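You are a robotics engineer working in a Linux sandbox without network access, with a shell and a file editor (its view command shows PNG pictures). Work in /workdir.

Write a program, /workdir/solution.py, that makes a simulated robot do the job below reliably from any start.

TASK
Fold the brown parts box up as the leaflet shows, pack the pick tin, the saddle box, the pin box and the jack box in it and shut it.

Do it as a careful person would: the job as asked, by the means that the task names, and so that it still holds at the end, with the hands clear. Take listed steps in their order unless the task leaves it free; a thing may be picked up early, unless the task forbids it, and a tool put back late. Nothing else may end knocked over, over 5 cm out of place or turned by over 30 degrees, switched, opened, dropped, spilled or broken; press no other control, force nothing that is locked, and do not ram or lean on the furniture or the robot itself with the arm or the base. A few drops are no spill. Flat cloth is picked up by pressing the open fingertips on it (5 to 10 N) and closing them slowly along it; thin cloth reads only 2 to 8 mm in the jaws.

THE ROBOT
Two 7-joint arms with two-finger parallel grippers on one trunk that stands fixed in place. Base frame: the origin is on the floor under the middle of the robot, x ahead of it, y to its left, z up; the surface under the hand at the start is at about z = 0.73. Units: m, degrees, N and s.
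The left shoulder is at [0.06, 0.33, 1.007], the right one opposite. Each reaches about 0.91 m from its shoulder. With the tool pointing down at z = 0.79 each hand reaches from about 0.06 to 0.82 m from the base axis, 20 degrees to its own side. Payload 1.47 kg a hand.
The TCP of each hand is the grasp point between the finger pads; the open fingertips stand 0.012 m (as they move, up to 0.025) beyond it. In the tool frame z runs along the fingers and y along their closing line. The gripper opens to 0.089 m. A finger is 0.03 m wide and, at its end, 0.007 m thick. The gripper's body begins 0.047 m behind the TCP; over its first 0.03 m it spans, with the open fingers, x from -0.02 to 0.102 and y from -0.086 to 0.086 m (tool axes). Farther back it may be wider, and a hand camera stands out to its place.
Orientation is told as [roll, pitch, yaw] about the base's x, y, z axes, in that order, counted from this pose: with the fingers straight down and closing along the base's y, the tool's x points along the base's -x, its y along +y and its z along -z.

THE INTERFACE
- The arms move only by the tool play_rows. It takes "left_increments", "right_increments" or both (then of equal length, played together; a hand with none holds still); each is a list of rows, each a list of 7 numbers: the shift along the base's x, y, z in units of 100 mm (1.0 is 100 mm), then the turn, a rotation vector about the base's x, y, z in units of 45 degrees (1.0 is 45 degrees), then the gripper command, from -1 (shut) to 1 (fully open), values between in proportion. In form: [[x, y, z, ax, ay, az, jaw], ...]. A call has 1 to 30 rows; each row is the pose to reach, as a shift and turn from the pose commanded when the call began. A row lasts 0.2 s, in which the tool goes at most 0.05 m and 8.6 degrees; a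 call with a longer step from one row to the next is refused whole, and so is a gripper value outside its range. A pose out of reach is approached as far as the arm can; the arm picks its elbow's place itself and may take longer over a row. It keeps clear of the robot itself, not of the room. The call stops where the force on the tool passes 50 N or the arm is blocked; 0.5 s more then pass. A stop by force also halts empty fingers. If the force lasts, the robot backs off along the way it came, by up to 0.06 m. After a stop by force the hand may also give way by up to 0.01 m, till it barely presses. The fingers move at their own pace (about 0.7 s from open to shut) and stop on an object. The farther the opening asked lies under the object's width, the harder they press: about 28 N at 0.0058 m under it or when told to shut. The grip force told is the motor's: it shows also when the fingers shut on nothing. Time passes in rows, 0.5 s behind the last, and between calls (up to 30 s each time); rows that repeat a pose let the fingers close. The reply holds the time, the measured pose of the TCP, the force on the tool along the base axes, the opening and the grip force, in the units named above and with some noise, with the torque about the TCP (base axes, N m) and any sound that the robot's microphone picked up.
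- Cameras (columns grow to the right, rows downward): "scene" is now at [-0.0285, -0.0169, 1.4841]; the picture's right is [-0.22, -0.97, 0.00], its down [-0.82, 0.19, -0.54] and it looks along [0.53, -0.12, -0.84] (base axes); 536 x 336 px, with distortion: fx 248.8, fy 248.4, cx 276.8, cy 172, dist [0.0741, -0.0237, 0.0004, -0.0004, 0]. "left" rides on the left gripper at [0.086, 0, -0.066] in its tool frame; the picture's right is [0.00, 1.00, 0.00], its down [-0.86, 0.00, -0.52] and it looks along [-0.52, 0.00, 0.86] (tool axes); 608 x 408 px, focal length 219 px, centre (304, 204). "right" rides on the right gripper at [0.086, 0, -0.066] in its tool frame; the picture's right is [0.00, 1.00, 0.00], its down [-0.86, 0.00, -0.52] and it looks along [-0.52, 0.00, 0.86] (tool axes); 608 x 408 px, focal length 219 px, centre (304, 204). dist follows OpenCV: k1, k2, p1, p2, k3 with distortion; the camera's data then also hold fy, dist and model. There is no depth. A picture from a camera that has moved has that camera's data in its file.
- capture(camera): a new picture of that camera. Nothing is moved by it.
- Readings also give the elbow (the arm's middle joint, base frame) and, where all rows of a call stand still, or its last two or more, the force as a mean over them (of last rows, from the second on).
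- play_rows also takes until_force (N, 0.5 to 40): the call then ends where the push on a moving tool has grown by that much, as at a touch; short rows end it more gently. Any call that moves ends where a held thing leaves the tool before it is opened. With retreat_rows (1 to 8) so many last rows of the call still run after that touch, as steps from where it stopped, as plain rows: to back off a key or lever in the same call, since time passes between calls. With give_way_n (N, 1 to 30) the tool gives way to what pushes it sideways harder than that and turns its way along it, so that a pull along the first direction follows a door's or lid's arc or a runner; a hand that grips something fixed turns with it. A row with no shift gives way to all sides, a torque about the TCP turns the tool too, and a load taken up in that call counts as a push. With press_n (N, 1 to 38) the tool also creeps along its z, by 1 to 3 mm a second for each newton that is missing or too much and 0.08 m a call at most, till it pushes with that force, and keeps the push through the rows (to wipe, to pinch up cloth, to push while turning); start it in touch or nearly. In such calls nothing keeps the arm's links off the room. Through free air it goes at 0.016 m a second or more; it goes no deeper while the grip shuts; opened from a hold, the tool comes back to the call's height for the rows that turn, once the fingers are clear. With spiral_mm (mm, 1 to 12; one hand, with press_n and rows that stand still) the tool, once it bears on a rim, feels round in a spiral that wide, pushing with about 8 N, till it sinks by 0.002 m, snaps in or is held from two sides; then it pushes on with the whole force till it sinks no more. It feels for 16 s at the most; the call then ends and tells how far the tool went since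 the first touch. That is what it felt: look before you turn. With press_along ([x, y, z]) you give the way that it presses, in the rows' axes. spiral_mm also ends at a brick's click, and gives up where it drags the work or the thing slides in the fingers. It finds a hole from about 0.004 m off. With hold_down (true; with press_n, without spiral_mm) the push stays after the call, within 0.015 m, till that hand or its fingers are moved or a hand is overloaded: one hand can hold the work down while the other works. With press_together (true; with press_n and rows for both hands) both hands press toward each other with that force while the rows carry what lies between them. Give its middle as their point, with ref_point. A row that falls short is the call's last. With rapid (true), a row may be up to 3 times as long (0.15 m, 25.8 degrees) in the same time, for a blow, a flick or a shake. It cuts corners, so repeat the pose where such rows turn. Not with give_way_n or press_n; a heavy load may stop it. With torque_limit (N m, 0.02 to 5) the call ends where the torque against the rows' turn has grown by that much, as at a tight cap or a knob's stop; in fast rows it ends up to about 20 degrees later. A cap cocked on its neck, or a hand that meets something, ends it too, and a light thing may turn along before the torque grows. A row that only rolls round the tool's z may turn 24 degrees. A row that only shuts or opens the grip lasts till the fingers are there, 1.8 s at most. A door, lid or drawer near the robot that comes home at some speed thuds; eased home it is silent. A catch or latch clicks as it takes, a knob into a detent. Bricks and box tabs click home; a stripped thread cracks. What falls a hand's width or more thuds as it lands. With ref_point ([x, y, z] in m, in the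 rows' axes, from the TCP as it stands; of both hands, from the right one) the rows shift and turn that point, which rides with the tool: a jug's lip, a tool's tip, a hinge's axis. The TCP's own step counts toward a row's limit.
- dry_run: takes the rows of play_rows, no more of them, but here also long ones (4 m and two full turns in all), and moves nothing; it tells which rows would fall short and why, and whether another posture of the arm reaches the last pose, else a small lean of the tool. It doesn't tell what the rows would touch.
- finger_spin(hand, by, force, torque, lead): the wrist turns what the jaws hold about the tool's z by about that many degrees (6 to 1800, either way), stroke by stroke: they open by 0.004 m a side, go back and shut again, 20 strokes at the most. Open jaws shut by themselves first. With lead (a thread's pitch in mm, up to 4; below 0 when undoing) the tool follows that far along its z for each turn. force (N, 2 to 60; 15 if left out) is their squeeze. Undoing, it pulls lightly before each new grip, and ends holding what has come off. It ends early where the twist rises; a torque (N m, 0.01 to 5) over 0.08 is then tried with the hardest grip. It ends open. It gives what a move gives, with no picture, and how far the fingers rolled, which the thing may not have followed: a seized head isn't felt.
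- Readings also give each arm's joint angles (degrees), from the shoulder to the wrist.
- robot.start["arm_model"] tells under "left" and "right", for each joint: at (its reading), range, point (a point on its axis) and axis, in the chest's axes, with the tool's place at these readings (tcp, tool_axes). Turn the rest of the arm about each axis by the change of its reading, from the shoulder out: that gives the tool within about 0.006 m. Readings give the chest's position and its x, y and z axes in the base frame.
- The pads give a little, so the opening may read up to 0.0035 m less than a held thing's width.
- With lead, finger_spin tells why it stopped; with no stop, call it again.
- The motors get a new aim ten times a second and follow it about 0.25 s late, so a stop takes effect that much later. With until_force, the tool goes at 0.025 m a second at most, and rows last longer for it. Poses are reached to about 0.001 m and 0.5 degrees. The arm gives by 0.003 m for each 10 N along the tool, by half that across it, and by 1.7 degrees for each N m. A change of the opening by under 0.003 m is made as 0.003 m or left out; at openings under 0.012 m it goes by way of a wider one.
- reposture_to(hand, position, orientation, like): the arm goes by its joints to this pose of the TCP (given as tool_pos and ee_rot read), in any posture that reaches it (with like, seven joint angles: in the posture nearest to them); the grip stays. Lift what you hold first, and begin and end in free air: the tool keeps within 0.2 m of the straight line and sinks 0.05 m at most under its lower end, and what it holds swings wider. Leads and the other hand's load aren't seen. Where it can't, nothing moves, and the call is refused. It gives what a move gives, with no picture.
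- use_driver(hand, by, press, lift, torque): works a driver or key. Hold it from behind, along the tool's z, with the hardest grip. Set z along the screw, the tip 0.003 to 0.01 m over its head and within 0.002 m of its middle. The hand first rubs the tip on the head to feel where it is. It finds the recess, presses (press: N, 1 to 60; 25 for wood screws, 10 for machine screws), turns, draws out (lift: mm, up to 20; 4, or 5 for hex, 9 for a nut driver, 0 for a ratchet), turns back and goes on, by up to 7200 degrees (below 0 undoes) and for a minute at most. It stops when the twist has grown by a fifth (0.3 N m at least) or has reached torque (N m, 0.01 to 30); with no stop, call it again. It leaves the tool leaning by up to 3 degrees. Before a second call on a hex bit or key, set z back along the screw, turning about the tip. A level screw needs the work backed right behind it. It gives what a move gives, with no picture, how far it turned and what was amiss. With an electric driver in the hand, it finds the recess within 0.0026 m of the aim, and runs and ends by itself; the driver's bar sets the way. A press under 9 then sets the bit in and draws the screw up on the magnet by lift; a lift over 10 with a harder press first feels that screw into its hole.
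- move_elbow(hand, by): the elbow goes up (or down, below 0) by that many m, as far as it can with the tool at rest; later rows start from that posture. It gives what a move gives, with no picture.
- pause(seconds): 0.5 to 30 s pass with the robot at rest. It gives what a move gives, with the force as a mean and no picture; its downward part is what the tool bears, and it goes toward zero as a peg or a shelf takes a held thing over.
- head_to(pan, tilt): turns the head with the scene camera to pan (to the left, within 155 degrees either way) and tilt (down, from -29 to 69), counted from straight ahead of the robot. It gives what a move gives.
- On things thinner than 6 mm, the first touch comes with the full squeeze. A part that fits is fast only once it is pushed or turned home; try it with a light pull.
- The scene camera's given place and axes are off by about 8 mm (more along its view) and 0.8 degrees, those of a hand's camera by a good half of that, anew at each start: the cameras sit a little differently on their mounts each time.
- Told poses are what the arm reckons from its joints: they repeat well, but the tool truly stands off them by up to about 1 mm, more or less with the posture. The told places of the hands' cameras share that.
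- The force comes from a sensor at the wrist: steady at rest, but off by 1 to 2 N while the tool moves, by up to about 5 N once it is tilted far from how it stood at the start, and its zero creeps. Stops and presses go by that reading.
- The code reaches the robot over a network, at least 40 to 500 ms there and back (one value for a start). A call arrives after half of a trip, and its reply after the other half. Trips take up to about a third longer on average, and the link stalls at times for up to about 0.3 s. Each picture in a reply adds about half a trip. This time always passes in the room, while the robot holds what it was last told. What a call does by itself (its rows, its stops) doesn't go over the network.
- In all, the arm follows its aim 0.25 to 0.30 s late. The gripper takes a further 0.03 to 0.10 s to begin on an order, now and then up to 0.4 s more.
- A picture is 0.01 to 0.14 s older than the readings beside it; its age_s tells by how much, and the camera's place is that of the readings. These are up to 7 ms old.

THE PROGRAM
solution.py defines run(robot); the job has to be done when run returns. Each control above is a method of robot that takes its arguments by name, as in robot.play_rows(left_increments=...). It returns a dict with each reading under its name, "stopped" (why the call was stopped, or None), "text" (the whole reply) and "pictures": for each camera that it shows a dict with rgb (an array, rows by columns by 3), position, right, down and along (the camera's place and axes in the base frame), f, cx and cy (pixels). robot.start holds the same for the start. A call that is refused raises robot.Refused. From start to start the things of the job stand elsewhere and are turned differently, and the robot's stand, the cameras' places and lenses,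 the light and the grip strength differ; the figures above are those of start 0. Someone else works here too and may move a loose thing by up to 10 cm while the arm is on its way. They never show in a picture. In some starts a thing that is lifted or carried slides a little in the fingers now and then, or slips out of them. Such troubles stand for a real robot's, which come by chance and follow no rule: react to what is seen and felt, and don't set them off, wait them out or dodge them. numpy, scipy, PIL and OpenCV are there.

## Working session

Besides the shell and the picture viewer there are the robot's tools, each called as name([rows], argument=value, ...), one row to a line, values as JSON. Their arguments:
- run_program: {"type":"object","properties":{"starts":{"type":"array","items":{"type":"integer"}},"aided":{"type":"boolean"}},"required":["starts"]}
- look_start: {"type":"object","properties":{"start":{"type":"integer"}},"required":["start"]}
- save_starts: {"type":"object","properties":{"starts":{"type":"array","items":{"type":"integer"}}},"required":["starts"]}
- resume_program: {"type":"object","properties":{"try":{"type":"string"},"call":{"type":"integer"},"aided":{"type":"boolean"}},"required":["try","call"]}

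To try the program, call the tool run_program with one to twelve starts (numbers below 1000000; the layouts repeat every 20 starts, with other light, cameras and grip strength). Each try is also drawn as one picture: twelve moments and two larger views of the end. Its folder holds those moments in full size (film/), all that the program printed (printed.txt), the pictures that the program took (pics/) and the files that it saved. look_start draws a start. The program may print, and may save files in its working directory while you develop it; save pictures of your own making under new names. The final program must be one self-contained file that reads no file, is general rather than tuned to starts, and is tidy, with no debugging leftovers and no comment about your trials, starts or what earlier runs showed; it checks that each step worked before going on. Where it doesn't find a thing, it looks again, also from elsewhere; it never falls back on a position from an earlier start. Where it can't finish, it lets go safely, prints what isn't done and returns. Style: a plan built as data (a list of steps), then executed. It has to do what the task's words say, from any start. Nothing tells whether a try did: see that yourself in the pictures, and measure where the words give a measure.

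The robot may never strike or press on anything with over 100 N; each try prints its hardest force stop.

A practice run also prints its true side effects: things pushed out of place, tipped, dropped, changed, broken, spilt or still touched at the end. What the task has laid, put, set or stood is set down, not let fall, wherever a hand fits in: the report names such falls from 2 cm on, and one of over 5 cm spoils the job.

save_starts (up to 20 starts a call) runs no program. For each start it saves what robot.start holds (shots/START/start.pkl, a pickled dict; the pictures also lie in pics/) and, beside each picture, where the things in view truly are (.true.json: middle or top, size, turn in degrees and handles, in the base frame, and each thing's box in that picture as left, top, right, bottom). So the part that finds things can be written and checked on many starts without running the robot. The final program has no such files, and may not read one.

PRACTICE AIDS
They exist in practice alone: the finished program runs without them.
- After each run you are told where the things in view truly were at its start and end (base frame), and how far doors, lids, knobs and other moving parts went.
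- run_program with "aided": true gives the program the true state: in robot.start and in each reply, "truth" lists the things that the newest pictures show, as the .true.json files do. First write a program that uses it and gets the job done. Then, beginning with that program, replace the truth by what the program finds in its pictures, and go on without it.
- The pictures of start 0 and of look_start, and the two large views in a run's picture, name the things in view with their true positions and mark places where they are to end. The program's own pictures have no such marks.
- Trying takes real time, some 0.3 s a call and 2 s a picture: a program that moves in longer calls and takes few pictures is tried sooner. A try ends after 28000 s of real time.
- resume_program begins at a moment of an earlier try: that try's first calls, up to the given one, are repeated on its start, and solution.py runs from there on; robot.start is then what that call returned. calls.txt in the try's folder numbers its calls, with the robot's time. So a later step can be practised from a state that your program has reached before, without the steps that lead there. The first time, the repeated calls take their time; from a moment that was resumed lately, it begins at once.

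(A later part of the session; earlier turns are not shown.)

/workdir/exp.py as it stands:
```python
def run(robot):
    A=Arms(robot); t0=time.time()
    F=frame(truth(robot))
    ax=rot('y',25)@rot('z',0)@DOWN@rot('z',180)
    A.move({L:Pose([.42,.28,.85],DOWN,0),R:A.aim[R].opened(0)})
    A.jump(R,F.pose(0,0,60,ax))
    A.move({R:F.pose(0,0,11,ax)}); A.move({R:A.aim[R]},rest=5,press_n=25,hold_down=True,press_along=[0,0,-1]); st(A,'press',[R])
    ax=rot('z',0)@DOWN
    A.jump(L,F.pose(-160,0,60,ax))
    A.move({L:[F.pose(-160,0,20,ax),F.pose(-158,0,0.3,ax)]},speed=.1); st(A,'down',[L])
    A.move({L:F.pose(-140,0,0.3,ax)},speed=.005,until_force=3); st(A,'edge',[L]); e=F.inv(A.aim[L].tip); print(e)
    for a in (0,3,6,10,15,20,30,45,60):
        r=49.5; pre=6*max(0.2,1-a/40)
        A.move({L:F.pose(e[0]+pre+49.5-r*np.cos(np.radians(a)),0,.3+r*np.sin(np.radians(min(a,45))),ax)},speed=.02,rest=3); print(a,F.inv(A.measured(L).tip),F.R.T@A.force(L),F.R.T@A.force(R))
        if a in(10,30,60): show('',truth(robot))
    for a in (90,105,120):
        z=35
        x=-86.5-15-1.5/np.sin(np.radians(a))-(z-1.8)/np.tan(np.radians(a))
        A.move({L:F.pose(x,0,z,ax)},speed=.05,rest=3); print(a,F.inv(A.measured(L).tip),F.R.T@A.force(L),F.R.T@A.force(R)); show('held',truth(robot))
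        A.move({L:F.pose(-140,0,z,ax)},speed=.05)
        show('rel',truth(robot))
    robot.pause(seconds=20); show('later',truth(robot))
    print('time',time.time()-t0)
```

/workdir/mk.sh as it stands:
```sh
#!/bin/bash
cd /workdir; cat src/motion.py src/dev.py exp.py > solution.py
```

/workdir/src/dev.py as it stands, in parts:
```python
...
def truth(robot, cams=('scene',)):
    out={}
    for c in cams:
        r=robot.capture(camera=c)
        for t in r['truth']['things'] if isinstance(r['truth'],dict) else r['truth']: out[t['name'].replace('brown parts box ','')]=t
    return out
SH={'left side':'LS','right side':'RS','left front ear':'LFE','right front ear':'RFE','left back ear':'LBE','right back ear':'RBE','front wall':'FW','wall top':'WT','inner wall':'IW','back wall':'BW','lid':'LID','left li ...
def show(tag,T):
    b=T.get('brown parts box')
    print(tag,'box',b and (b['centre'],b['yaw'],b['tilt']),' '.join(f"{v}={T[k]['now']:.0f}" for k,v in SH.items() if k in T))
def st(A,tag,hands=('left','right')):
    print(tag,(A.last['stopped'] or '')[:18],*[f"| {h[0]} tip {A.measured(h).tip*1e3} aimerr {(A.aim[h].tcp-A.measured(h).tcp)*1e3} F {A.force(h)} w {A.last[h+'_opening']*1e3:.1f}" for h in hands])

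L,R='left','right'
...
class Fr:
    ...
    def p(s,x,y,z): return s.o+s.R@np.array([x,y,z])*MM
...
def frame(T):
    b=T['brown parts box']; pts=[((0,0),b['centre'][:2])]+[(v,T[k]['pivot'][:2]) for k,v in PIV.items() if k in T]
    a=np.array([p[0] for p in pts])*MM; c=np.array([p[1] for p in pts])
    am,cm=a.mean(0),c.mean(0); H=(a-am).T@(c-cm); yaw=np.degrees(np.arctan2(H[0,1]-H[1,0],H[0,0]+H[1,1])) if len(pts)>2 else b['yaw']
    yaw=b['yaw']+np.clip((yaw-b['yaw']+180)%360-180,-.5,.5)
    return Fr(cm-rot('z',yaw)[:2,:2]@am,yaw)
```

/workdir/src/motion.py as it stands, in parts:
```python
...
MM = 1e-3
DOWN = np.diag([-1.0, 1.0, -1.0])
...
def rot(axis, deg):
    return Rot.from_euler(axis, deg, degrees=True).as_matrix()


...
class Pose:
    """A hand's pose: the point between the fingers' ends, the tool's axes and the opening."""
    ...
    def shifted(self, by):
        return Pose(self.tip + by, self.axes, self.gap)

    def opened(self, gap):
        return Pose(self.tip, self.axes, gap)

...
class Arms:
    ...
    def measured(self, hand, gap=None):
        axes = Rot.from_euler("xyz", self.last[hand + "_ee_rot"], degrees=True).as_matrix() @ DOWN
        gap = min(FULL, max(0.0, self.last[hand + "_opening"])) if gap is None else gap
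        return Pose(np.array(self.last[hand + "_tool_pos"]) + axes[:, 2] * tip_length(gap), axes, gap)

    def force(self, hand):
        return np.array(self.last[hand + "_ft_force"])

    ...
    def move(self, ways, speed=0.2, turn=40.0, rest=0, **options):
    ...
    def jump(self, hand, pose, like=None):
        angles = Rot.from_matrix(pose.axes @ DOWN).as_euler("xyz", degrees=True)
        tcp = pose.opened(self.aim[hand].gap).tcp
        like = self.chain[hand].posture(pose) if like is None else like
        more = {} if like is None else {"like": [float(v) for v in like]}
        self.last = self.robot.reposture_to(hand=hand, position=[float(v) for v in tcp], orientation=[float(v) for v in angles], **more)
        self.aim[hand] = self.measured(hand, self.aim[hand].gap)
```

run_program(starts=[0], aided=true)

```text
start 0: the program ran to its end; ended at 65 s after 34 calls; force stops 0; side effects: parts box is still touched; picture: runs/012_start0/film.png
truly, at the start (base frame, m): brown parts box middle [0.424, 0.0, 0.731], turned -104.0 degrees; pick tin middle [0.458, -0.197, 0.738], turned 12.0 degrees; brown parts box inside top [0.425, -0.001, 0.733], turned -104.0 degrees; saddle box middle [0.362, -0.173, 0.738], turned 10.0 degrees; pin box middle [0.55, -0.21, 0.738], turned -13.0 degrees; jack box middle [0.416, -0.293, 0.739], turned -17.0 degrees; brown parts box left side middle [0.45, 0.108, 0.731], turned to 0.0 degrees (shut 90.0, open 0.0); brown parts box left back ear middle [0.541, 0.085, 0.731], turned to 0.0 degrees (shut 90.0, open 0.0); brown parts box back wall middle [0.515, -0.022, 0.731], turned to -0.0 degrees (shut 90.0, open 0.0); brown parts box left front ear middle [0.358, 0.13, 0.731], turned to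 -0.0 degrees (shut 90.0, open 0.0); brown parts box front wall middle [0.332, 0.022, 0.731], turned to -0.0 degrees (shut 90.0, open 0.0); brown parts box wall top middle [0.305, 0.029, 0.731], turned to -0.0 degrees (shut 90.0, open 0.0); thumb nut middle [0.508, -0.572, 0.896], turned -90.0 degrees; brown parts box left lid wing middle [0.627, 0.053, 0.731], turned to 0.0 degrees (shut 90.0, open 0.0); brown parts box lid middle [0.601, -0.044, 0.731], turned to -0.0 degrees (shut 90.0, open 0.0); brown parts box right side middle [0.397, -0.108, 0.731], turned to 0.0 degrees (shut 90.0, open 0.0)
truly, at the end (base frame, m): brown parts box middle [0.426, 0.001, 0.731], turned -104.0 degrees; pick tin middle [0.458, -0.197, 0.738], turned 12.0 degrees; brown parts box inside top [0.427, 0.001, 0.733], turned -104.0 degrees; saddle box middle [0.362, -0.173, 0.738], turned 10.0 degrees; pin box middle [0.55, -0.21, 0.738], turned -13.0 degrees; jack box middle [0.416, -0.293, 0.739], turned -17.0 degrees; brown parts box left side middle [0.452, 0.109, 0.732], turned to 0.4 degrees (shut 90.0, open 0.0); brown parts box back wall middle [0.517, -0.021, 0.731], turned to 0.1 degrees (shut 90.0, open 0.0); brown parts box front wall middle [0.335, 0.023, 0.731], turned to 0.0 degrees (shut 90.0, open 0.0); brown parts box right side middle [0.399, -0.107, 0.732], turned to 0.1 degrees (shut 90.0, open 0.0); brown parts box left front ear middle [0.36, 0.132, 0.732], turned to -0.0 degrees (shut 90.0, open 0.0); brown parts box left back ear middle [0.543, 0.087, 0.732], turned to 0.0 degrees (shut 90.0, open 0.0); brown parts box wall top middle [0.308, 0.03, 0.732], turned to -0.0 degrees (shut 90.0, open 0.0); brown parts box right back ear middle [0.49, -0.129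, 0.732], turned to 0.1 degrees (shut 90.0, open 0.0); brown parts box right front ear middle [0.307, -0.084, 0.732], turned to -0.0 degrees (shut 90.0, open 0.0); brown parts box inner wall middle [0.281, 0.037, 0.732], turned to -0.0 degrees (shut 90.0, open 0.0)
truly, parts that move: brown parts box left side turns from 90 (shut) to 0 (open) degrees: 0 at the start, 0 to 4.8 on the way, 0.4 at the end; brown parts box left back ear turns from 90 (shut) to 0 (open) degrees: 0 at the start, 0 to 0 on the way, 0 at the end; brown parts box back wall turns from 90 (shut) to 0 (open) degrees: -0 at the start, -0 to 0.1 on the way, 0.1 at the end; brown parts box left front ear turns from 90 (shut) to 0 (open) degrees: -0 at the start, -0 to -0 on the way, -0 at the end; brown parts box front wall turns from 90 (shut) to 0 (open) degrees: -0 at the start, -0 to -0 on the way, 0 at the end; brown parts box wall top turns from 90 (shut) to 0 (open) degrees: -0 at the start, -0 to -0 on the way, -0 at the end; brown parts box left lid wing turns from 90 (shut) to 0 (open) degrees: 0 at the start, 0 to 0 on the way, 0 at the end; brown parts box lid turns from 90 (shut) to 0 (open) degrees: -0 at the start, -0 to -0 on the way, -0 at the end
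press  | r tip [424.6   0.5 739.4] aimerr [0. 0. 0.] F [-6.5 -3.9 24.7] w 0.0
down  | l tip [461.1 153.  730.2] aimerr [-0.   0.3  0.1] F [ 0.  -0.3  0.3] w 0.0
edge stopped in row 7 ( | l tip [459.7 148.8 729.9] aimerr [0. 0. 0.] F [ 0.   0.2 -0.1] w 0.0
[-153.3   -0.3   -0.1]
0 [-151.9   -0.4    0.2] [-6.2 -1.4  1. ] [ 5.1 -4.9 24.3]
3 [-151.7   -0.6    2.4] [-6.1 -0.5 -0.8] [ 5.1 -4.9 24.3]
6 [-151.6   -0.5    4.4] [-4.4 -0.2 -1.2] [ 5.  -4.9 24.2]
10 [-148.2    0.2    8.6] [-0.  -0.3 -0.1] [ 5.1 -4.9 24.2]
 box ([0.425, 0.001, 0.731], -104.0, 0) LS=0 RS=0 LFE=-0 RFE=0 LBE=0 RBE=0 FW=0 WT=-0 IW=-0 BW=0
15 [-148.     0.6   13.1] [ 0.  -0.1  0. ] [ 4.8 -4.7 24. ]
20 [-147.8    0.2   17.2] [-0.1 -0.1  0. ] [ 4.7 -4.6 23.8]
30 [-145.5    0.5   25.1] [0.  0.  0.1] [ 4.6 -4.6 23.8]
 box ([0.425, 0.001, 0.731], -104.0, 0) LS=0 RS=0 LFE=-0 RFE=0 LBE=0 RBE=0 FW=0 WT=-0 IW=-0 BW=0
45 [-137.9    0.1   35.5] [-0.2  0.   0. ] [ 4.5 -4.6 23.7]
60 [-127.7    0.3   35.7] [-0.2 -0.   0.2] [ 4.4 -4.6 23.7]
 box ([0.425, 0.001, 0.731], -104.0, 0) LS=0 RS=0 LFE=-0 RFE=-0 LBE=0 RBE=0 FW=0 WT=-0 IW=-0 BW=0
90 [-103.4   -0.2   34.7] [-0.1 -0.   0.2] [ 4.4 -4.4 23.6]
held box ([0.425, 0.001, 0.731], -104.0, 0) LS=0 RS=0 LFE=-0 RFE=-0 LBE=0 RBE=0 FW=0 WT=-0 IW=-0 BW=0
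rel box ([0.425, 0.001, 0.731], -104.0, 0) LS=0 RS=0 LFE=-0 RFE=-0 LBE=0 RBE=0 FW=0 WT=-0 IW=-0 BW=0
105 [-94.4   0.2  35.2] [-0.1 -0.1  0.3] [ 4.1 -4.3 23.3]
held box ([0.425, 0.001, 0.731], -104.0, 0) LS=0 RS=0 LFE=-0 RFE=-0 LBE=0 RBE=0 FW=0 WT=-0 IW=-0 BW=0
rel box ([0.425, 0.001, 0.731], -104.0, 0) LS=0 RS=0 LFE=-0 RFE=-0 LBE=0 RBE=0 FW=0 WT=-0 IW=-0 BW=0
120 [-84.   -0.2  35.4] [-0.   0.1  0.2] [ 4.1 -5.5 25.6]
held box ([0.425, 0.001, 0.731], -104.0, 0) LS=0 RS=0 LFE=-0 RFE=-0 LBE=0 RBE=0 FW=0 WT=-0 IW=-0 BW=0
rel box ([0.425, 0.001, 0.731], -104.0, 0) LS=0 RS=0 LFE=-0 RFE=-0 LBE=0 RBE=0 FW=0 WT=-0 IW=-0 BW=0
later box ([0.426, 0.001, 0.731], -104.0, 0) LS=0 RS=0 LFE=-0 RFE=-0 LBE=0 RBE=0 FW=0 WT=-0 IW=-0 BW=0
time 40.09717082977295
```

```bash
cd /workdir
python3 - <<'E'
s=open('exp.py').read()
s=s.replace("pre=6*max(0.2,1-a/40)","pre=np.interp(a,[0,12,20,30,45],[11,11,8,5,3])").replace("press_n=25","press_n=30")
open('exp.py','w').write(s)
E
./mk.sh
```

```text
(no output)
```

run_program(starts=[0], aided=true)

```text
start 0: the program ran to its end; ended at 65 s after 34 calls; force stops 0; side effects: parts box is still touched; picture: runs/013_start0/film.png
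truly, at the start (base frame, m): brown parts box middle [0.424, 0.0, 0.731], turned -104.0 degrees; pick tin middle [0.458, -0.197, 0.738], turned 12.0 degrees; brown parts box inside top [0.425, -0.001, 0.733], turned -104.0 degrees; saddle box middle [0.362, -0.173, 0.738], turned 10.0 degrees; pin box middle [0.55, -0.21, 0.738], turned -13.0 degrees; jack box middle [0.416, -0.293, 0.739], turned -17.0 degrees; brown parts box left side middle [0.45, 0.108, 0.731], turned to 0.0 degrees (shut 90.0, open 0.0); brown parts box left back ear middle [0.541, 0.085, 0.731], turned to 0.0 degrees (shut 90.0, open 0.0); brown parts box back wall middle [0.515, -0.022, 0.731], turned to -0.0 degrees (shut 90.0, open 0.0); brown parts box left front ear middle [0.358, 0.13, 0.731], turned to -0.0 degrees (shut 90.0, open 0.0); brown parts box front wall middle [0.332, 0.022, 0.731], turned to -0.0 degrees (shut 90.0, open 0.0); brown parts box wall top middle [0.305, 0.029, 0.731], turned to -0.0 degrees (shut 90.0, open 0.0); thumb nut middle [0.508, -0.572, 0.896], turned -90.0 degrees; brown parts box left lid wing middle [0.627, 0.053, 0.731], turned to 0.0 degrees (shut 90.0, open 0.0); brown parts box lid middle [0.601, -0.044, 0.731], turned to -0.0 degrees (shut 90.0, open 0.0); brown parts box right side middle [0.397, -0.108, 0.731], turned to 0.0 degrees (shut 90.0, open 0.0)
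truly, at the end (base frame, m): brown parts box middle [0.426, 0.001, 0.731], turned -104.0 degrees; pick tin middle [0.458, -0.197, 0.738], turned 12.0 degrees; brown parts box inside top [0.428, 0.0, 0.733], turned -104.0 degrees; saddle box middle [0.362, -0.173, 0.738], turned 10.0 degrees; pin box middle [0.55, -0.21, 0.738], turned -13.0 degrees; jack box middle [0.416, -0.293, 0.739], turned -17.0 degrees; brown parts box left side middle [0.453, 0.108, 0.734], turned to 5.0 degrees (shut 90.0, open 0.0); brown parts box back wall middle [0.517, -0.022, 0.731], turned to 0.1 degrees (shut 90.0, open 0.0); brown parts box front wall middle [0.335, 0.023, 0.732], turned to 0.0 degrees (shut 90.0, open 0.0); brown parts box right side middle [0.399, -0.107, 0.732], turned to 0.1 degrees (shut 90.0, open 0.0); brown parts box left front ear middle [0.36, 0.131, 0.734], turned to -0.0 degrees (shut 90.0, open 0.0); brown parts box left back ear middle [0.543, 0.086, 0.734], turned to 0.1 degrees (shut 90.0, open 0.0); brown parts box wall top middle [0.308, 0.03, 0.732], turned to -0.0 degrees (shut 90.0, open 0.0); brown parts box right back ear middle [0.49, -0.129, 0.732], turned to 0.1 degrees (shut 90.0, open 0.0); brown parts box right front ear middle [0.307, -0.084, 0.732], turned to -0.0 degrees (shut 90.0, open 0.0); brown parts box inner wall middle [0.281, 0.036, 0.732], turned to -0.0 degrees (shut 90.0, open 0.0)
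truly, parts that move: brown parts box left side turns from 90 (shut) to 0 (open) degrees: 0 at the start, 0 to 18.1 on the way, 5 at the end; brown parts box left back ear turns from 90 (shut) to 0 (open) degrees: 0 at the start, 0 to 0.1 on the way, 0.1 at the end; brown parts box back wall turns from 90 (shut) to 0 (open) degrees: -0 at the start, -0 to 0.1 on the way, 0.1 at the end; brown parts box left front ear turns from 90 (shut) to 0 (open) degrees: -0 at the start, -0 to -0 on the way, -0 at the end; brown parts box front wall turns from 90 (shut) to 0 (open) degrees: -0 at the start, -0 to -0 on the way, 0 at the end; brown parts box wall top turns from 90 (shut) to 0 (open) degrees: -0 at the start, -0 to -0 on the way, -0 at the end; brown parts box left lid wing turns from 90 (shut) to 0 (open) degrees: 0 at the start, 0 to 0 on the way, 0 at the end; brown parts box lid turns from 90 (shut) to 0 (open) degrees: -0 at the start, -0 to -0 on the way, -0 at the end
press  | r tip [424.3   0.8 739.2] aimerr [0. 0. 0.] F [-8.3 -5.4 30. ] w 0.0
down  | l tip [460.  153.1 730.1] aimerr [1.2 0.2 0.2] F [-0.4  0.1  0.5] w 0.0
edge stopped in row 9 ( | l tip [458.9 147.4 730.5] aimerr [0. 0. 0.] F [ 0.3  1.  -0.2] w 0.0
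[-151.8   -0.7    0.5]
0 [-151.1   -0.3    0.4] [-16.6  -2.2   3.3] [ 7.2 -5.1 29.3]
3 [-150.8   -0.2    1.1] [-15.4  -0.3  -0.2] [ 7.4 -5.2 29.5]
6 [-150.7   -0.1    4.2] [-15.3  -0.2  -0.6] [ 7.5 -5.2 29.5]
10 [-150.1   -0.2    7.1] [-15.1  -0.2  -0.3] [ 7.6 -4.9 29.4]
 box ([0.425, 0.0, 0.731], -104.0, 0) LS=8 RS=0 LFE=-0 RFE=0 LBE=0 RBE=0 FW=0 WT=-0 IW=-0 BW=0
15 [-149.4    0.1   11.1] [-13.7   0.3  -0.7] [ 7.7 -4.9 29.5]
20 [-148.3    0.    15.3] [-12.3  -0.   -0.2] [ 7.7 -4.9 29.3]
30 [-139.7    0.3   24.9] [-0.1  0.1  0. ] [ 7.3 -4.7 29. ]
 box ([0.425, 0.0, 0.731], -104.0, 0) LS=5 RS=0 LFE=-0 RFE=0 LBE=0 RBE=0 FW=0 WT=-0 IW=-0 BW=0
45 [-134.2    0.5   35.2] [-0.2 -0.1  0. ] [ 7.1 -4.6 28.9]
60 [-124.1    0.    34.7] [-0.2 -0.1  0.1] [ 7.  -4.7 28.8]
 box ([0.425, 0.0, 0.731], -104.0, 0) LS=5 RS=0 LFE=-0 RFE=0 LBE=0 RBE=0 FW=0 WT=-0 IW=-0 BW=0
90 [-102.7    0.5   35. ] [ 0.  -0.2  0. ] [ 7.  -4.5 28.8]
held box ([0.425, 0.0, 0.731], -104.0, 0) LS=5 RS=0 LFE=-0 RFE=0 LBE=0 RBE=0 FW=0 WT=-0 IW=-0 BW=0
rel box ([0.425, 0.0, 0.731], -104.0, 0) LS=5 RS=0 LFE=-0 RFE=0 LBE=0 RBE=0 FW=0 WT=-0 IW=-0 BW=0
105 [-93.9   0.4  34.6] [-0.2 -0.   0.1] [ 6.5 -4.4 28.4]
held box ([0.425, 0.0, 0.731], -104.0, 0) LS=5 RS=0 LFE=-0 RFE=0 LBE=0 RBE=0 FW=0 WT=-0 IW=-0 BW=0
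rel box ([0.425, 0.0, 0.731], -104.0, 0) LS=5 RS=0 LFE=-0 RFE=0 LBE=0 RBE=0 FW=0 WT=-0 IW=-0 BW=0
120 [-84.4   0.2  35.2] [-0.1 -0.1  0.2] [ 7.1 -4.3 30.3]
held box ([0.425, 0.0, 0.731], -104.0, 0) LS=5 RS=0 LFE=-0 RFE=0 LBE=0 RBE=0 FW=0 WT=-0 IW=-0 BW=0
rel box ([0.425, 0.0, 0.731], -104.0, 0) LS=5 RS=0 LFE=-0 RFE=0 LBE=0 RBE=0 FW=0 WT=-0 IW=-0 BW=0
later box ([0.426, 0.001, 0.731], -104.0, 0) LS=5 RS=0 LFE=-0 RFE=-0 LBE=0 RBE=0 FW=0 WT=-0 IW=-0 BW=0
time 45.018826723098755
```

```bash
cd /workdir
cat >> src/dev.py <<'E'
def cs(a): return np.cos(np.radians(a)),np.sin(np.radians(a))
class Hinge:
    def __init__(s,F,at,out,cam=1):
        s.o=F.p(*at,0); s.out=F.R@np.array([*out,0.]); s.up=np.array([0,0,1.]); s.al=np.cross(s.up,s.out); s.cam=cam
    def pose(s,d,z,lean,gap,t=0,ref=1):
        c,n=cs(lean); zt=-(n*s.out+c*s.up); e=-c*s.out+n*s.up; y=s.cam*e
        return Pose(s.o+(d*s.out+z*s.up+t*s.al+ref*e*gap/2)*MM,np.c_[np.cross(y,zt),y,zt],gap*MM)
    def where(s,A,h,ref=1):
        m=A.measured(h); p=m.tip-ref*s.cam*m.axes[:,1]*m.gap/2-s.o
        return np.array([p@s.out,p[2],p@s.al])/MM
    def f(s,A,h): f=A.force(h); return np.array([f@s.out,f[2],f@s.al])
E
cat > exp.py <<'E'
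def run(robot):
    A=Arms(robot); t0=time.time()
    F=frame(truth(robot))
    ax=rot('y',25)@rot('z',0)@DOWN@rot('z',180)
    A.move({L:Pose([.42,.28,.85],DOWN,0.03),R:A.aim[R].opened(0)})
    A.jump(R,F.pose(0,0,60,ax))
    A.move({R:F.pose(0,0,11,ax)}); A.move({R:A.aim[R]},rest=5,press_n=30,hold_down=True,press_along=[0,0,-1]); st(A,'press',[R])
    H=Hinge(F,(-86.5,0),(-1,0),cam=1)
    def pr(tag): print(tag,(A.last['stopped'] or '')[:60],H.where(A,L),H.f(A,L),A.last['left_opening'],A.last['left_wrist_torque'])
    A.jump(L,H.pose(58,60,10,34))
    A.move({L:[H.pose(58,20,10,34),H.pose(57,0.9,10,34)]},speed=.1); pr('down')
    A.move({L:H.pose(45,0.9,10,34)},speed=.01,until_force=3); pr('edge'); e=H.where(A,L)[0]
    A.move({L:H.pose(e-10,0.9,10,34)},speed=.03); pr('load')
    A.move({L:[H.pose(e-10-49.5*(1-cs(a)[0]),.9+49.5*cs(a)[1],10+a,34) for a in (6,12,18)]},speed=.03); pr('lift'); show('',truth(robot))
    A.move({L:H.pose(e+6,14,28,34)},speed=.05); pr('off'); show('',truth(robot))
    A.move({L:H.pose(e+6,3.3,40,20)},speed=.05); pr('low')
    A.move({L:H.pose(e-4,3.3,40,20)},speed=.02); pr('in'); 
    A.move({L:[H.pose(r*cs(a)[0]+1.5*cs(a)[1],1.5+r*cs(a)[1]-1.5*cs(a)[0],l,20) for a,r,l in ((12,42,40),(25,38,40),(40,30,40),(55,25,35),(70,22,20))]},speed=.03); pr('up'); show('',truth(robot))
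    def at(a,gap,r=22): return H.pose(r*cs(a)[0],1.5+r*cs(a)[1],90-a,gap,ref=0)
    A.move({L:at(70,0)},rest=2); pr('grip')
    A.move({R:[A.aim[R].shifted([0,0,.05]),F.pose(200,0,150,ax)]})
    a0=70
    for a in (90,105,120,135,150):
        A.move({L:[at(x,0) for x in np.linspace(a0,a,6)]},rest=2); pr(a); show('held',truth(robot))
        a0=a-25
        A.move({L:[at(x,0) for x in np.linspace(a,a0,4)]}); A.move({L:at(a0,40)}); show('rel',truth(robot))
        if a==150: robot.pause(seconds=20); show('later',truth(robot))
        A.move({L:at(a0,0)},rest=1)
    print('time',time.time()-t0)
E
./mk.sh
```

```text
(no output)
```

run_program(starts=[0], aided=true)

```text
start 0: the program ran to its end; ended at 84 s after 51 calls; force stops 0; side effects: none; picture: runs/014_start0/film.png
truly, at the start (base frame, m): brown parts box middle [0.424, 0.0, 0.731], turned -104.0 degrees; pick tin middle [0.458, -0.197, 0.738], turned 12.0 degrees; brown parts box inside top [0.425, -0.001, 0.733], turned -104.0 degrees; saddle box middle [0.362, -0.173, 0.738], turned 10.0 degrees; pin box middle [0.55, -0.21, 0.738], turned -13.0 degrees; jack box middle [0.416, -0.293, 0.739], turned -17.0 degrees; brown parts box left side middle [0.45, 0.108, 0.731], turned to 0.0 degrees (shut 90.0, open 0.0); brown parts box left back ear middle [0.541, 0.085, 0.731], turned to 0.0 degrees (shut 90.0, open 0.0); brown parts box back wall middle [0.515, -0.022, 0.731], turned to -0.0 degrees (shut 90.0, open 0.0); brown parts box left front ear middle [0.358, 0.13, 0.731], turned to -0.0 degrees (shut 90.0, open 0.0); brown parts box front wall middle [0.332, 0.022, 0.731], turned to -0.0 degrees (shut 90.0, open 0.0); brown parts box wall top middle [0.305,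 0.029, 0.731], turned to -0.0 degrees (shut 90.0, open 0.0); thumb nut middle [0.508, -0.572, 0.896], turned -90.0 degrees; brown parts box left lid wing middle [0.627, 0.053, 0.731], turned to 0.0 degrees (shut 90.0, open 0.0); brown parts box lid middle [0.601, -0.044, 0.731], turned to -0.0 degrees (shut 90.0, open 0.0); brown parts box right side middle [0.397, -0.108, 0.731], turned to 0.0 degrees (shut 90.0, open 0.0)
truly, at the end (base frame, m): brown parts box middle [0.425, -0.007, 0.731], turned -103.0 degrees; pick tin middle [0.458, -0.197, 0.738], turned 12.0 degrees; brown parts box inside top [0.426, -0.007, 0.733], turned -103.0 degrees; saddle box middle [0.362, -0.173, 0.738], turned 10.0 degrees; pin box middle [0.55, -0.21, 0.738], turned -13.0 degrees; jack box middle [0.416, -0.293, 0.739], turned -17.0 degrees; brown parts box left side middle [0.45, 0.102, 0.732], turned to 0.1 degrees (shut 90.0, open 0.0); brown parts box left front ear middle [0.357, 0.123, 0.732], turned to 0.0 degrees (shut 90.0, open 0.0); brown parts box left back ear middle [0.54, 0.08, 0.732], turned to 0.1 degrees (shut 90.0, open 0.0); brown parts box front wall middle [0.333, 0.015, 0.732], turned to 0.1 degrees (shut 90.0, open 0.0); brown parts box back wall middle [0.516, -0.028, 0.732], turned to -0.0 degrees (shut 90.0, open 0.0); brown parts box wall top middle [0.306, 0.021, 0.732], turned to -0.0 degrees (shut 90.0, open 0.0); brown parts box inner wall middle [0.279, 0.027, 0.732], turned to -0.0 degrees (shut 90.0, open 0.0); brown parts box right side middle [0.399, -0.115, 0.732], turned to 0.1 degrees (shut 90.0, open 0.0); brown parts box left lid wing middle [0.628, 0.049, 0.732], turned to 0.0 degrees (shut 90.0, open 0.0); brown parts box lid middle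 [0.602, -0.048, 0.731], turned to 0.0 degrees (shut 90.0, open 0.0)
truly, parts that move: brown parts box left side turns from 90 (shut) to 0 (open) degrees: 0 at the start, 0 to 0.1 on the way, 0.1 at the end; brown parts box left back ear turns from 90 (shut) to 0 (open) degrees: 0 at the start, 0 to 0.1 on the way, 0.1 at the end; brown parts box back wall turns from 90 (shut) to 0 (open) degrees: -0 at the start, -0 to 0.1 on the way, -0 at the end; brown parts box left front ear turns from 90 (shut) to 0 (open) degrees: -0 at the start, -0 to -0 on the way, 0 at the end; brown parts box front wall turns from 90 (shut) to 0 (open) degrees: -0 at the start, -0 to 0.1 on the way, 0.1 at the end; brown parts box wall top turns from 90 (shut) to 0 (open) degrees: -0 at the start, -0 to -0 on the way, -0 at the end; brown parts box left lid wing turns from 90 (shut) to 0 (open) degrees: 0 at the start, 0 to 0 on the way, 0 at the end; brown parts box lid turns from 90 (shut) to 0 (open) degrees: -0 at the start, -0 to -0 on the way, 0 at the end
.06, 0.0]
edge stopped in row 6 (left hand): the force on the tool changed  [49.3  2.6 -1.1] [ 0.1  2.9 -0.3] 0.0341 [-0.01, 0.03, -0.02]
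load  [42.   3.3 -0.9] [ 3.6  6.3 -0.3] 0.0345 [0.2, -0.02, -0.02]
lift  [36.8 15.5  1.1] [ 0.4  0.5 -0.6] 0.0341 [0.01, 0.08, -0.03]
 box ([0.425, 0.001, 0.731], -104.0, 0) LS=0 RS=0 LFE=0 RFE=0 LBE=0 RBE=0 FW=0 WT=-0 IW=-0 BW=0
off  [56.  12.3  0.6] [ 0.3  0.5 -0.5] 0.0341 [0.01, 0.05, -0.02]
 box ([0.425, 0.001, 0.731], -104.0, 0) LS=0 RS=0 LFE=0 RFE=0 LBE=0 RBE=0 FW=0 WT=-0 IW=-0 BW=0
low  [54.7  3.3  0.8] [ 0.   2.4 -0.1] 0.0196 [0.03, 0.11, -0.05]
in  [48.3  3.3 -0.6] [ 3.5  4.2 -0.4] 0.0196 [0.0, 0.12, -0.07]
up  [ 9.2 20.6  0.5] [ 0.3  0.2 -0.3] 0.0196 [-0.02, 0.04, -0.01]
 box ([0.425, 0.001, 0.731], -104.0, 0) LS=0 RS=0 LFE=0 RFE=0 LBE=0 RBE=0 FW=0 WT=-0 IW=-0 BW=0
grip  [ 7.  20.8  0.5] [ 0.2  0.3 -0.5] 0.0 [0.0, 0.06, -0.01]
90  [ 0.1 22.1  0.4] [0.3 0.  0.2] 0.0 [-0.04, -0.02, 0.0]
held box ([0.425, 0.0, 0.732], -104.0, 0) LS=0 RS=0 LFE=0 RFE=0 LBE=0 FW=0 WT=-0 IW=-0 BW=0 LW=-0
rel box ([0.425, 0.0, 0.732], -104.0, 0) LS=0 RS=0 LFE=0 RFE=0 LBE=0 FW=0 WT=-0 IW=-0 BW=0 LW=-0
105  [-5.5 21.4  0.3] [-0.4 -0.1  0.6] 0.0 [0.02, -0.1, -0.03]
held box ([0.425, 0.0, 0.732], -104.0, 0) LS=0 RS=0 LFE=0 LBE=0 FW=0 WT=-0 IW=-0 BW=0 LID=-0 LW=-0
rel box ([0.425, 0.0, 0.732], -104.0, 0) LS=0 RS=0 LFE=0 RFE=0 LBE=0 FW=0 WT=-0 IW=-0 BW=0 LW=-0
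120  [-11.3  19.2   0.8] [-0.8  0.   1.3] 0.0 [0.06, -0.18, -0.11]
held box ([0.425, 0.0, 0.732], -104.0, 0) LS=0 RS=0 LFE=0 LBE=0 FW=0 WT=-0 IW=-0 BW=0 LID=-0 LW=-0
rel box ([0.425, 0.0, 0.732], -104.0, 0) LS=0 RS=0 LFE=0 LBE=0 FW=0 WT=-0 IW=-0 BW=0 LID=-0 LW=-0
135  [-15.5  15.5   0.6] [-1.5  0.   1.9] 0.0 [0.09, -0.21, -0.22]
held box ([0.425, 0.0, 0.732], -104.0, 0) LS=0 RS=0 LFE=0 RFE=0 LBE=0 RBE=0 FW=0 WT=-0 IW=-0 BW=0
rel box ([0.425, 0.0, 0.732], -104.0, 0) LS=0 RS=0 LFE=0 LBE=0 FW=0 WT=-0 IW=-0 BW=0 LID=-0 LW=-0
SHORT ['row 6 (row 6: the arm would meet the other arm; short by 0.005 m and 6.0 degrees)']
150  [-17.8  13.5   1.1] [-2.   0.1  2.6] 0.0 [0.08, -0.23, -0.33]
held box ([0.425, 0.0, 0.732], -104.0, 0) LS=0 RS=0 LFE=0 RFE=0 LBE=0 RBE=0 FW=0 WT=-0 IW=-0 BW=0
SHORT ['row 1 (row 1: the arm would meet the other arm; short by 0.004 m and 6.0 degrees)']
rel box ([0.425, -0.007, 0.731], -103.0, 0) LS=0 RS=0 LFE=0 LBE=0 FW=0 WT=-0 IW=-0 BW=-0 LID=0 LW=0
later box ([0.425, -0.007, 0.731], -103.0, 0) LS=0 RS=0 LFE=0 LBE=0 FW=0 WT=-0 IW=-0 BW=-0 LID=0 LW=0
time 36.434635639190674
```

```bash
cd /workdir; head -3 runs/014_start0/printed.txt; sed -n 1,14p runs/014_start0/calls.txt | tr '\n' ';'; python3 -c "
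import cv2;print(cv2.imread('runs/014_start0/film.png').shape, cv2.imread('runs/014_start0/film/'+sorted(__import__('os').listdir('runs/014_start0/film'))[3]).shape)"; ls runs/014_start0/film
```

```text
press  | r tip [424.9   0.9 739.4] aimerr [0. 0. 0.] F [-8.9 -5.8 31.3] w 0.0
down  [57.7  1.8 -0.6] [ 0.2  0.1 -0.5] 0.0341 [-0.01, 0.06, 0.0]
edge stopped in row 6 (left hand): the force on the tool changed  [49.3  2.6 -1.1] [ 0.1  2.9 -0.3] 0.0341 [-0.01, 0.03, -0.02]
1 0.1 s capture;2 2.1 s play_rows;3 4.9 s reposture_to;4 5.9 s play_rows;5 7.7 s play_rows;6 11.8 s reposture_to;7 13.2 s play_rows;8 15.0 s play_rows;9 16.0 s play_rows;10 17.8 s play_rows;11 17.9 s capture;12 18.9 s play_rows;13 19.0 s capture;14 20.0 s play_rows;(1000, 1280, 3) (400, 640, 3)
00_0s.png
01_6s.png
02_18s.png
03_19s.png
04_24s.png
05_30s.png
06_38s.png
07_46s.png
08_53s.png
09_60s.png
10_83s.png
11_84s.png
```

View /workdir/runs/014_start0/film.png

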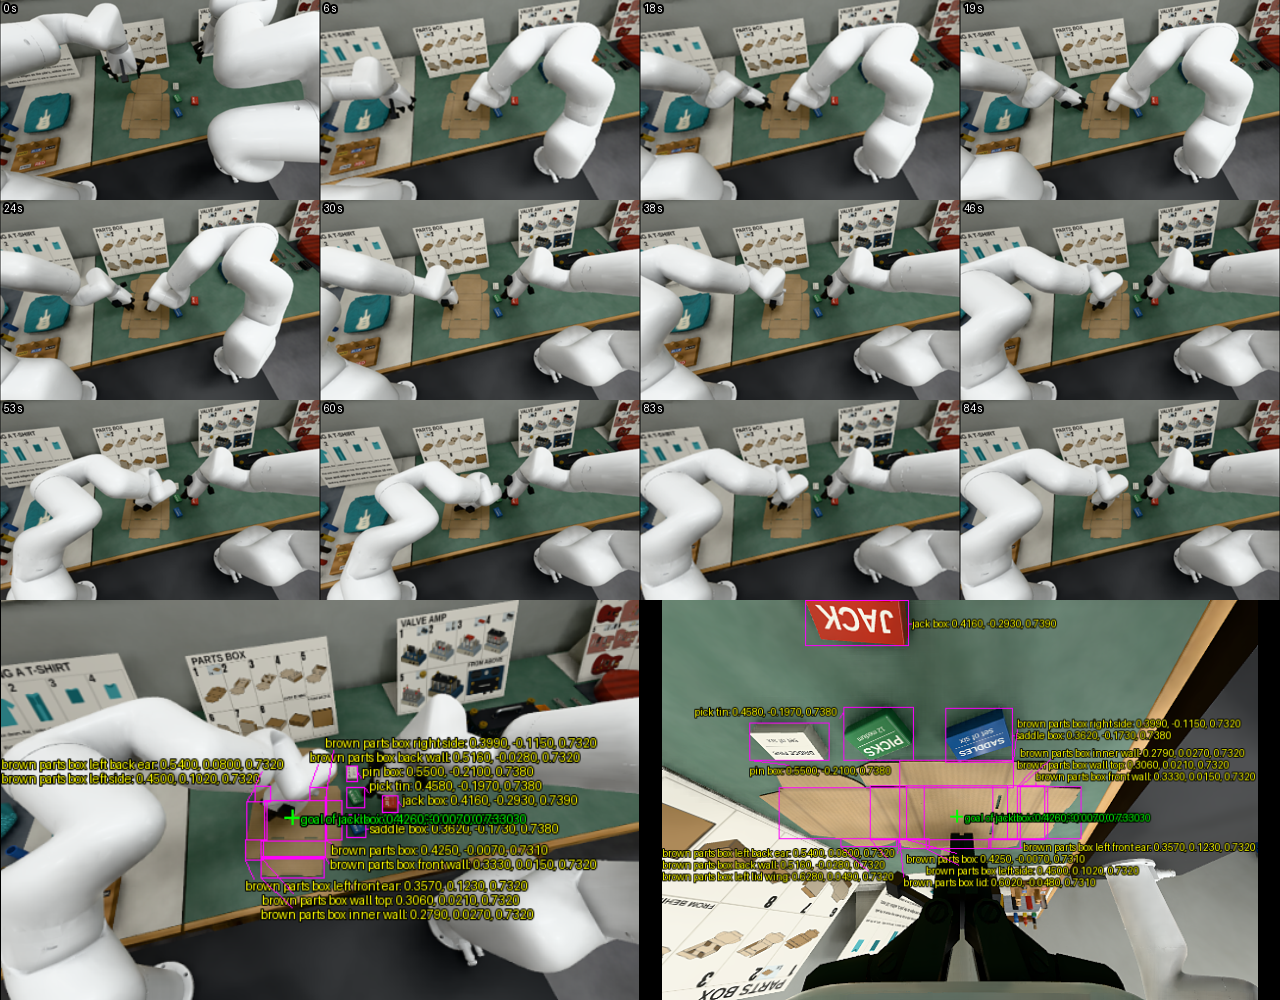

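```bash
cd /workdir; python3 - <<'E'
s=open('exp.py').read()
a=s.index("    A.jump(L,H.pose(58,60")
b=s.index("    A.move({L:[H.pose(r*cs")
s=s[:a]+'''    l0=5; g=50
    A.jump(L,H.pose(58,60,l0,g))
    A.move({L:[H.pose(58,20,l0,g),H.pose(57,4,l0,g)]},speed=.1); pr('down')
    A.move({L:H.pose(57,-4,l0,g)},speed=.01,until_force=2); pr('table'); z0=H.where(A,L)[1]
    A.move({L:H.pose(45,z0-.3,l0,g)},speed=.01,until_force=4); pr('edge'); e=H.where(A,L)[0]
    A.move({L:H.pose(e-10,z0-.3,l0,g)},speed=.03); pr('load')
    A.move({L:[H.pose(e-10+49.5*(cs(a)[0]-1),z0+49.5*cs(a)[1],l0+a,g) for a in (6,12,18)]},speed=.03); pr('lift'); show('',truth(robot))
    A.move({L:H.pose(e+6,14,28,g)},speed=.05); pr('off'); show('',truth(robot))
    A.move({L:H.pose(e+6,6,35,20)},speed=.05)
    A.move({L:H.pose(e+6,-2,35,20)},speed=.01,until_force=2); pr('low'); z0=H.where(A,L)[1]
    A.move({L:H.pose(e-4,z0,35,20)},speed=.02); pr('in'); 
'''+s[b:]
s=s.replace("F.pose(200,0,150,ax)","F.pose(300,0,150,ax)").replace("(90,105,120,135,150)","(90,110,130,145)").replace("a==150","a==145")
open('exp.py','w').write(s)
s=open('src/dev.py').read()
s=s.replace("for k,v in SH.items() if k in T))","for k,v in SH.items() if k in T and abs(T[k]['now'])>.5))")
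open('src/dev.py','w').write(s)
E
./mk.sh
```

```text
(no output)
```

run_program(starts=[0], aided=true)

```text
start 0: the program ran to its end; ended at 85 s after 47 calls; force stops 1, the hardest at 50 N; side effects: none; picture: runs/015_start0/film.png
truly, at the start (base frame, m): brown parts box middle [0.424, 0.0, 0.731], turned -104.0 degrees; pick tin middle [0.458, -0.197, 0.738], turned 12.0 degrees; brown parts box inside top [0.425, -0.001, 0.733], turned -104.0 degrees; saddle box middle [0.362, -0.173, 0.738], turned 10.0 degrees; pin box middle [0.55, -0.21, 0.738], turned -13.0 degrees; jack box middle [0.416, -0.293, 0.739], turned -17.0 degrees; brown parts box left side middle [0.45, 0.108, 0.731], turned to 0.0 degrees (shut 90.0, open 0.0); brown parts box left back ear middle [0.541, 0.085, 0.731], turned to 0.0 degrees (shut 90.0, open 0.0); brown parts box back wall middle [0.515, -0.022, 0.731], turned to -0.0 degrees (shut 90.0, open 0.0); brown parts box left front ear middle [0.358, 0.13, 0.731], turned to -0.0 degrees (shut 90.0, open 0.0); brown parts box front wall middle [0.332, 0.022, 0.731], turned to -0.0 degrees (shut 90.0, open 0.0); brown parts box wall top middle [0.305, 0.029, 0.731], turned to -0.0 degrees (shut 90.0, open 0.0); thumb nut middle [0.508, -0.572, 0.896], turned -90.0 degrees; brown parts box left lid wing middle [0.627, 0.053, 0.731], turned to 0.0 degrees (shut 90.0, open 0.0); brown parts box lid middle [0.601, -0.044, 0.731], turned to -0.0 degrees (shut 90.0, open 0.0); brown parts box right side middle [0.397, -0.108, 0.731], turned to 0.0 degrees (shut 90.0, open 0.0)
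truly, at the end (base frame, m): brown parts box middle [0.426, -0.008, 0.732], turned -104.0 degrees; pick tin middle [0.458, -0.197, 0.738], turned 12.0 degrees; brown parts box inside top [0.428, -0.008, 0.733], turned -104.0 degrees; saddle box middle [0.362, -0.173, 0.738], turned 10.0 degrees; pin box middle [0.55, -0.21, 0.738], turned -13.0 degrees; jack box middle [0.416, -0.293, 0.739], turned -17.0 degrees; brown parts box left side middle [0.452, 0.1, 0.733], turned to 4.5 degrees (shut 90.0, open 0.0); brown parts box left front ear middle [0.36, 0.122, 0.733], turned to -0.0 degrees (shut 90.0, open 0.0); brown parts box left back ear middle [0.543, 0.078, 0.733], turned to 0.1 degrees (shut 90.0, open 0.0); brown parts box front wall middle [0.335, 0.014, 0.732], turned to 0.1 degrees (shut 90.0, open 0.0); brown parts box back wall middle [0.517, -0.03, 0.732], turned to -0.0 degrees (shut 90.0, open 0.0); brown parts box wall top middle [0.308, 0.021, 0.732], turned to -0.0 degrees (shut 90.0, open 0.0); brown parts box inner wall middle [0.281, 0.027, 0.732], turned to -0.0 degrees (shut 90.0, open 0.0); brown parts box right side middle [0.4, -0.116, 0.732], turned to 0.1 degrees (shut 90.0, open 0.0); brown parts box left lid wing middle [0.63, 0.046, 0.732], turned to 0.0 degrees (shut 90.0, open 0.0); brown parts box lid middle [0.603, -0.051, 0.732], turned to -0.0 degrees (shut 90.0, open 0.0)
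truly, parts that move: brown parts box left side turns from 90 (shut) to 0 (open) degrees: 0 at the start, 0 to 17.9 on the way, 4.5 at the end; brown parts box left back ear turns from 90 (shut) to 0 (open) degrees: 0 at the start, 0 to 0.1 on the way, 0.1 at the end; brown parts box back wall turns from 90 (shut) to 0 (open) degrees: -0 at the start, -0 to 0.1 on the way, -0 at the end; brown parts box left front ear turns from 90 (shut) to 0 (open) degrees: -0 at the start, -0 to -0 on the way, -0 at the end; brown parts box front wall turns from 90 (shut) to 0 (open) degrees: -0 at the start, -0 to 0.1 on the way, 0.1 at the end; brown parts box wall top turns from 90 (shut) to 0 (open) degrees: -0 at the start, -0 to -0 on the way, -0 at the end; brown parts box left lid wing turns from 90 (shut) to 0 (open) degrees: 0 at the start, 0 to 0 on the way, 0 at the end; brown parts box lid turns from 90 (shut) to 0 (open) degrees: -0 at the start, -0 to -0 on the way, -0 at the end
press  | r tip [424.6   1.2 739.4] aimerr [0. 0. 0.] F [-8.2 -5.6 29.3] w 0.0
down  [56.9  3.8 -0.2] [0.1 0.1 0. ] 0.0501 [-0.01, 0.0, 0.0]
table stopped in row 4 (left hand): the force on the tool changed  [57.   0.4  0.5] [ 0.   0.2 -0.2] 0.0501 [0.0, 0.03, 0.0]
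edge stopped in row 6 (left hand): the force on the tool changed  [50.1  0.5 -0.6] [ 1.7 -0.2 -1.1] 0.0501 [0.03, -0.01, -0.02]
load  [49.8  0.3 -0.2] [13.7  2.2 -1.2] 0.0524 [0.35, -0.07, -0.12]
lift  [46.5 15.6 -0.6] [13.2  0.9  0. ] 0.052 [0.34, -0.07, -0.12]
 box ([0.425, 0.001, 0.731], -104.0, 0) LS=18
off  [56.  13.8  0.1] [ 0.6  0.4 -0.4] 0.0501 [-0.02, 0.03, -0.01]
 box ([0.425, 0.001, 0.731], -104.0, 0) LS=3
low stopped in row 3 (left hand): the force on the tool changed  [55.5  3.2  1. ] [ 0.7  0.6 -0.8] 0.0196 [-0.01, 0.09, -0.05]
in  [49.3  3.5 -1.2] [ 5.   0.5 -0.5] 0.0204 [0.08, 0.09, -0.05]
up stopped in row 8 (right hand): the force on the tool passed  [37.1 22.3 -3.8] [-1.8  0.7 -0.8] 0.0196 [0.24, 0.06, -0.1]
 box ([0.426, -0.008, 0.731], -104.0, 0) LS=4
grip  [11.1 21.5 -0.4] [ 0.6  0.1 -0.6] 0.0 [-0.02, 0.09, -0.02]
90  [ 3.2 22.6 -1.1] [ 0.   0.  -0.2] 0.0 [0.0, 0.02, 0.0]
held box ([0.426, -0.008, 0.732], -104.0, 0) LS=4
rel box ([0.426, -0.008, 0.732], -104.0, 0) LS=4
110  [-4.1 21.8 -0.9] [-0.6  0.1  0.8] 0.0 [0.04, -0.13, -0.05]
held box ([0.426, -0.008, 0.732], -104.0, 0) LS=4
rel box ([0.426, -0.008, 0.732], -104.0, 0) LS=4
130  [-10.8  17.7  -1.2] [-1.4 -0.1  1.9] 0.0 [0.1, -0.23, -0.2]
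held box ([0.426, -0.008, 0.732], -104.0, 0) LS=4
rel box ([0.426, -0.008, 0.732], -104.0, 0) LS=4
145  [-14.9  13.2  -0.6] [-2.   0.2  2.6] 0.0 [0.06, -0.22, -0.33]
held box ([0.426, -0.008, 0.732], -104.0, 0) LS=4
rel box ([0.426, -0.008, 0.732], -104.0, 0) LS=4
later box ([0.426, -0.008, 0.732], -104.0, 0) LS=4
time 37.48618936538696
```

```bash
cd /workdir; python3 - <<'E'
s=open('exp.py').read()
a=s.index("    A.move({L:[H.pose(e-10+49.5*(cs")
b=s.index("    def at(")
s=s[:a]+'''    def arc(a,r,lean,gap,under=1.2): return H.pose(e-49.5+r*cs(a)[0]+under*cs(a)[1],z0+1.2+r*cs(a)[1]-under*cs(a)[0],lean,gap)
    A.move({L:[arc(a,40,l0+a*.8,g) for a in (6,12,18,24,30,36,42)]},speed=.04); pr('lift'); show('',truth(robot))
    A.move({L:arc(42,58,38,g)},speed=.05); pr('off'); show('',truth(robot))
    A.move({L:H.pose(e+6,6,38,24)},speed=.1)
    A.move({L:H.pose(e-12,6,38,24)},speed=.04); pr('in'); 
    A.move({L:[arc(a,r,l,24,1.5) for a,r,l in ((25,36,38),(40,30,38),(55,25,35),(70,22,20))]},speed=.04); pr('up'); show('',truth(robot))
'''+s[b:]
open('exp.py','w').write(s)
E
./mk.sh
```

```text
(no output)
```

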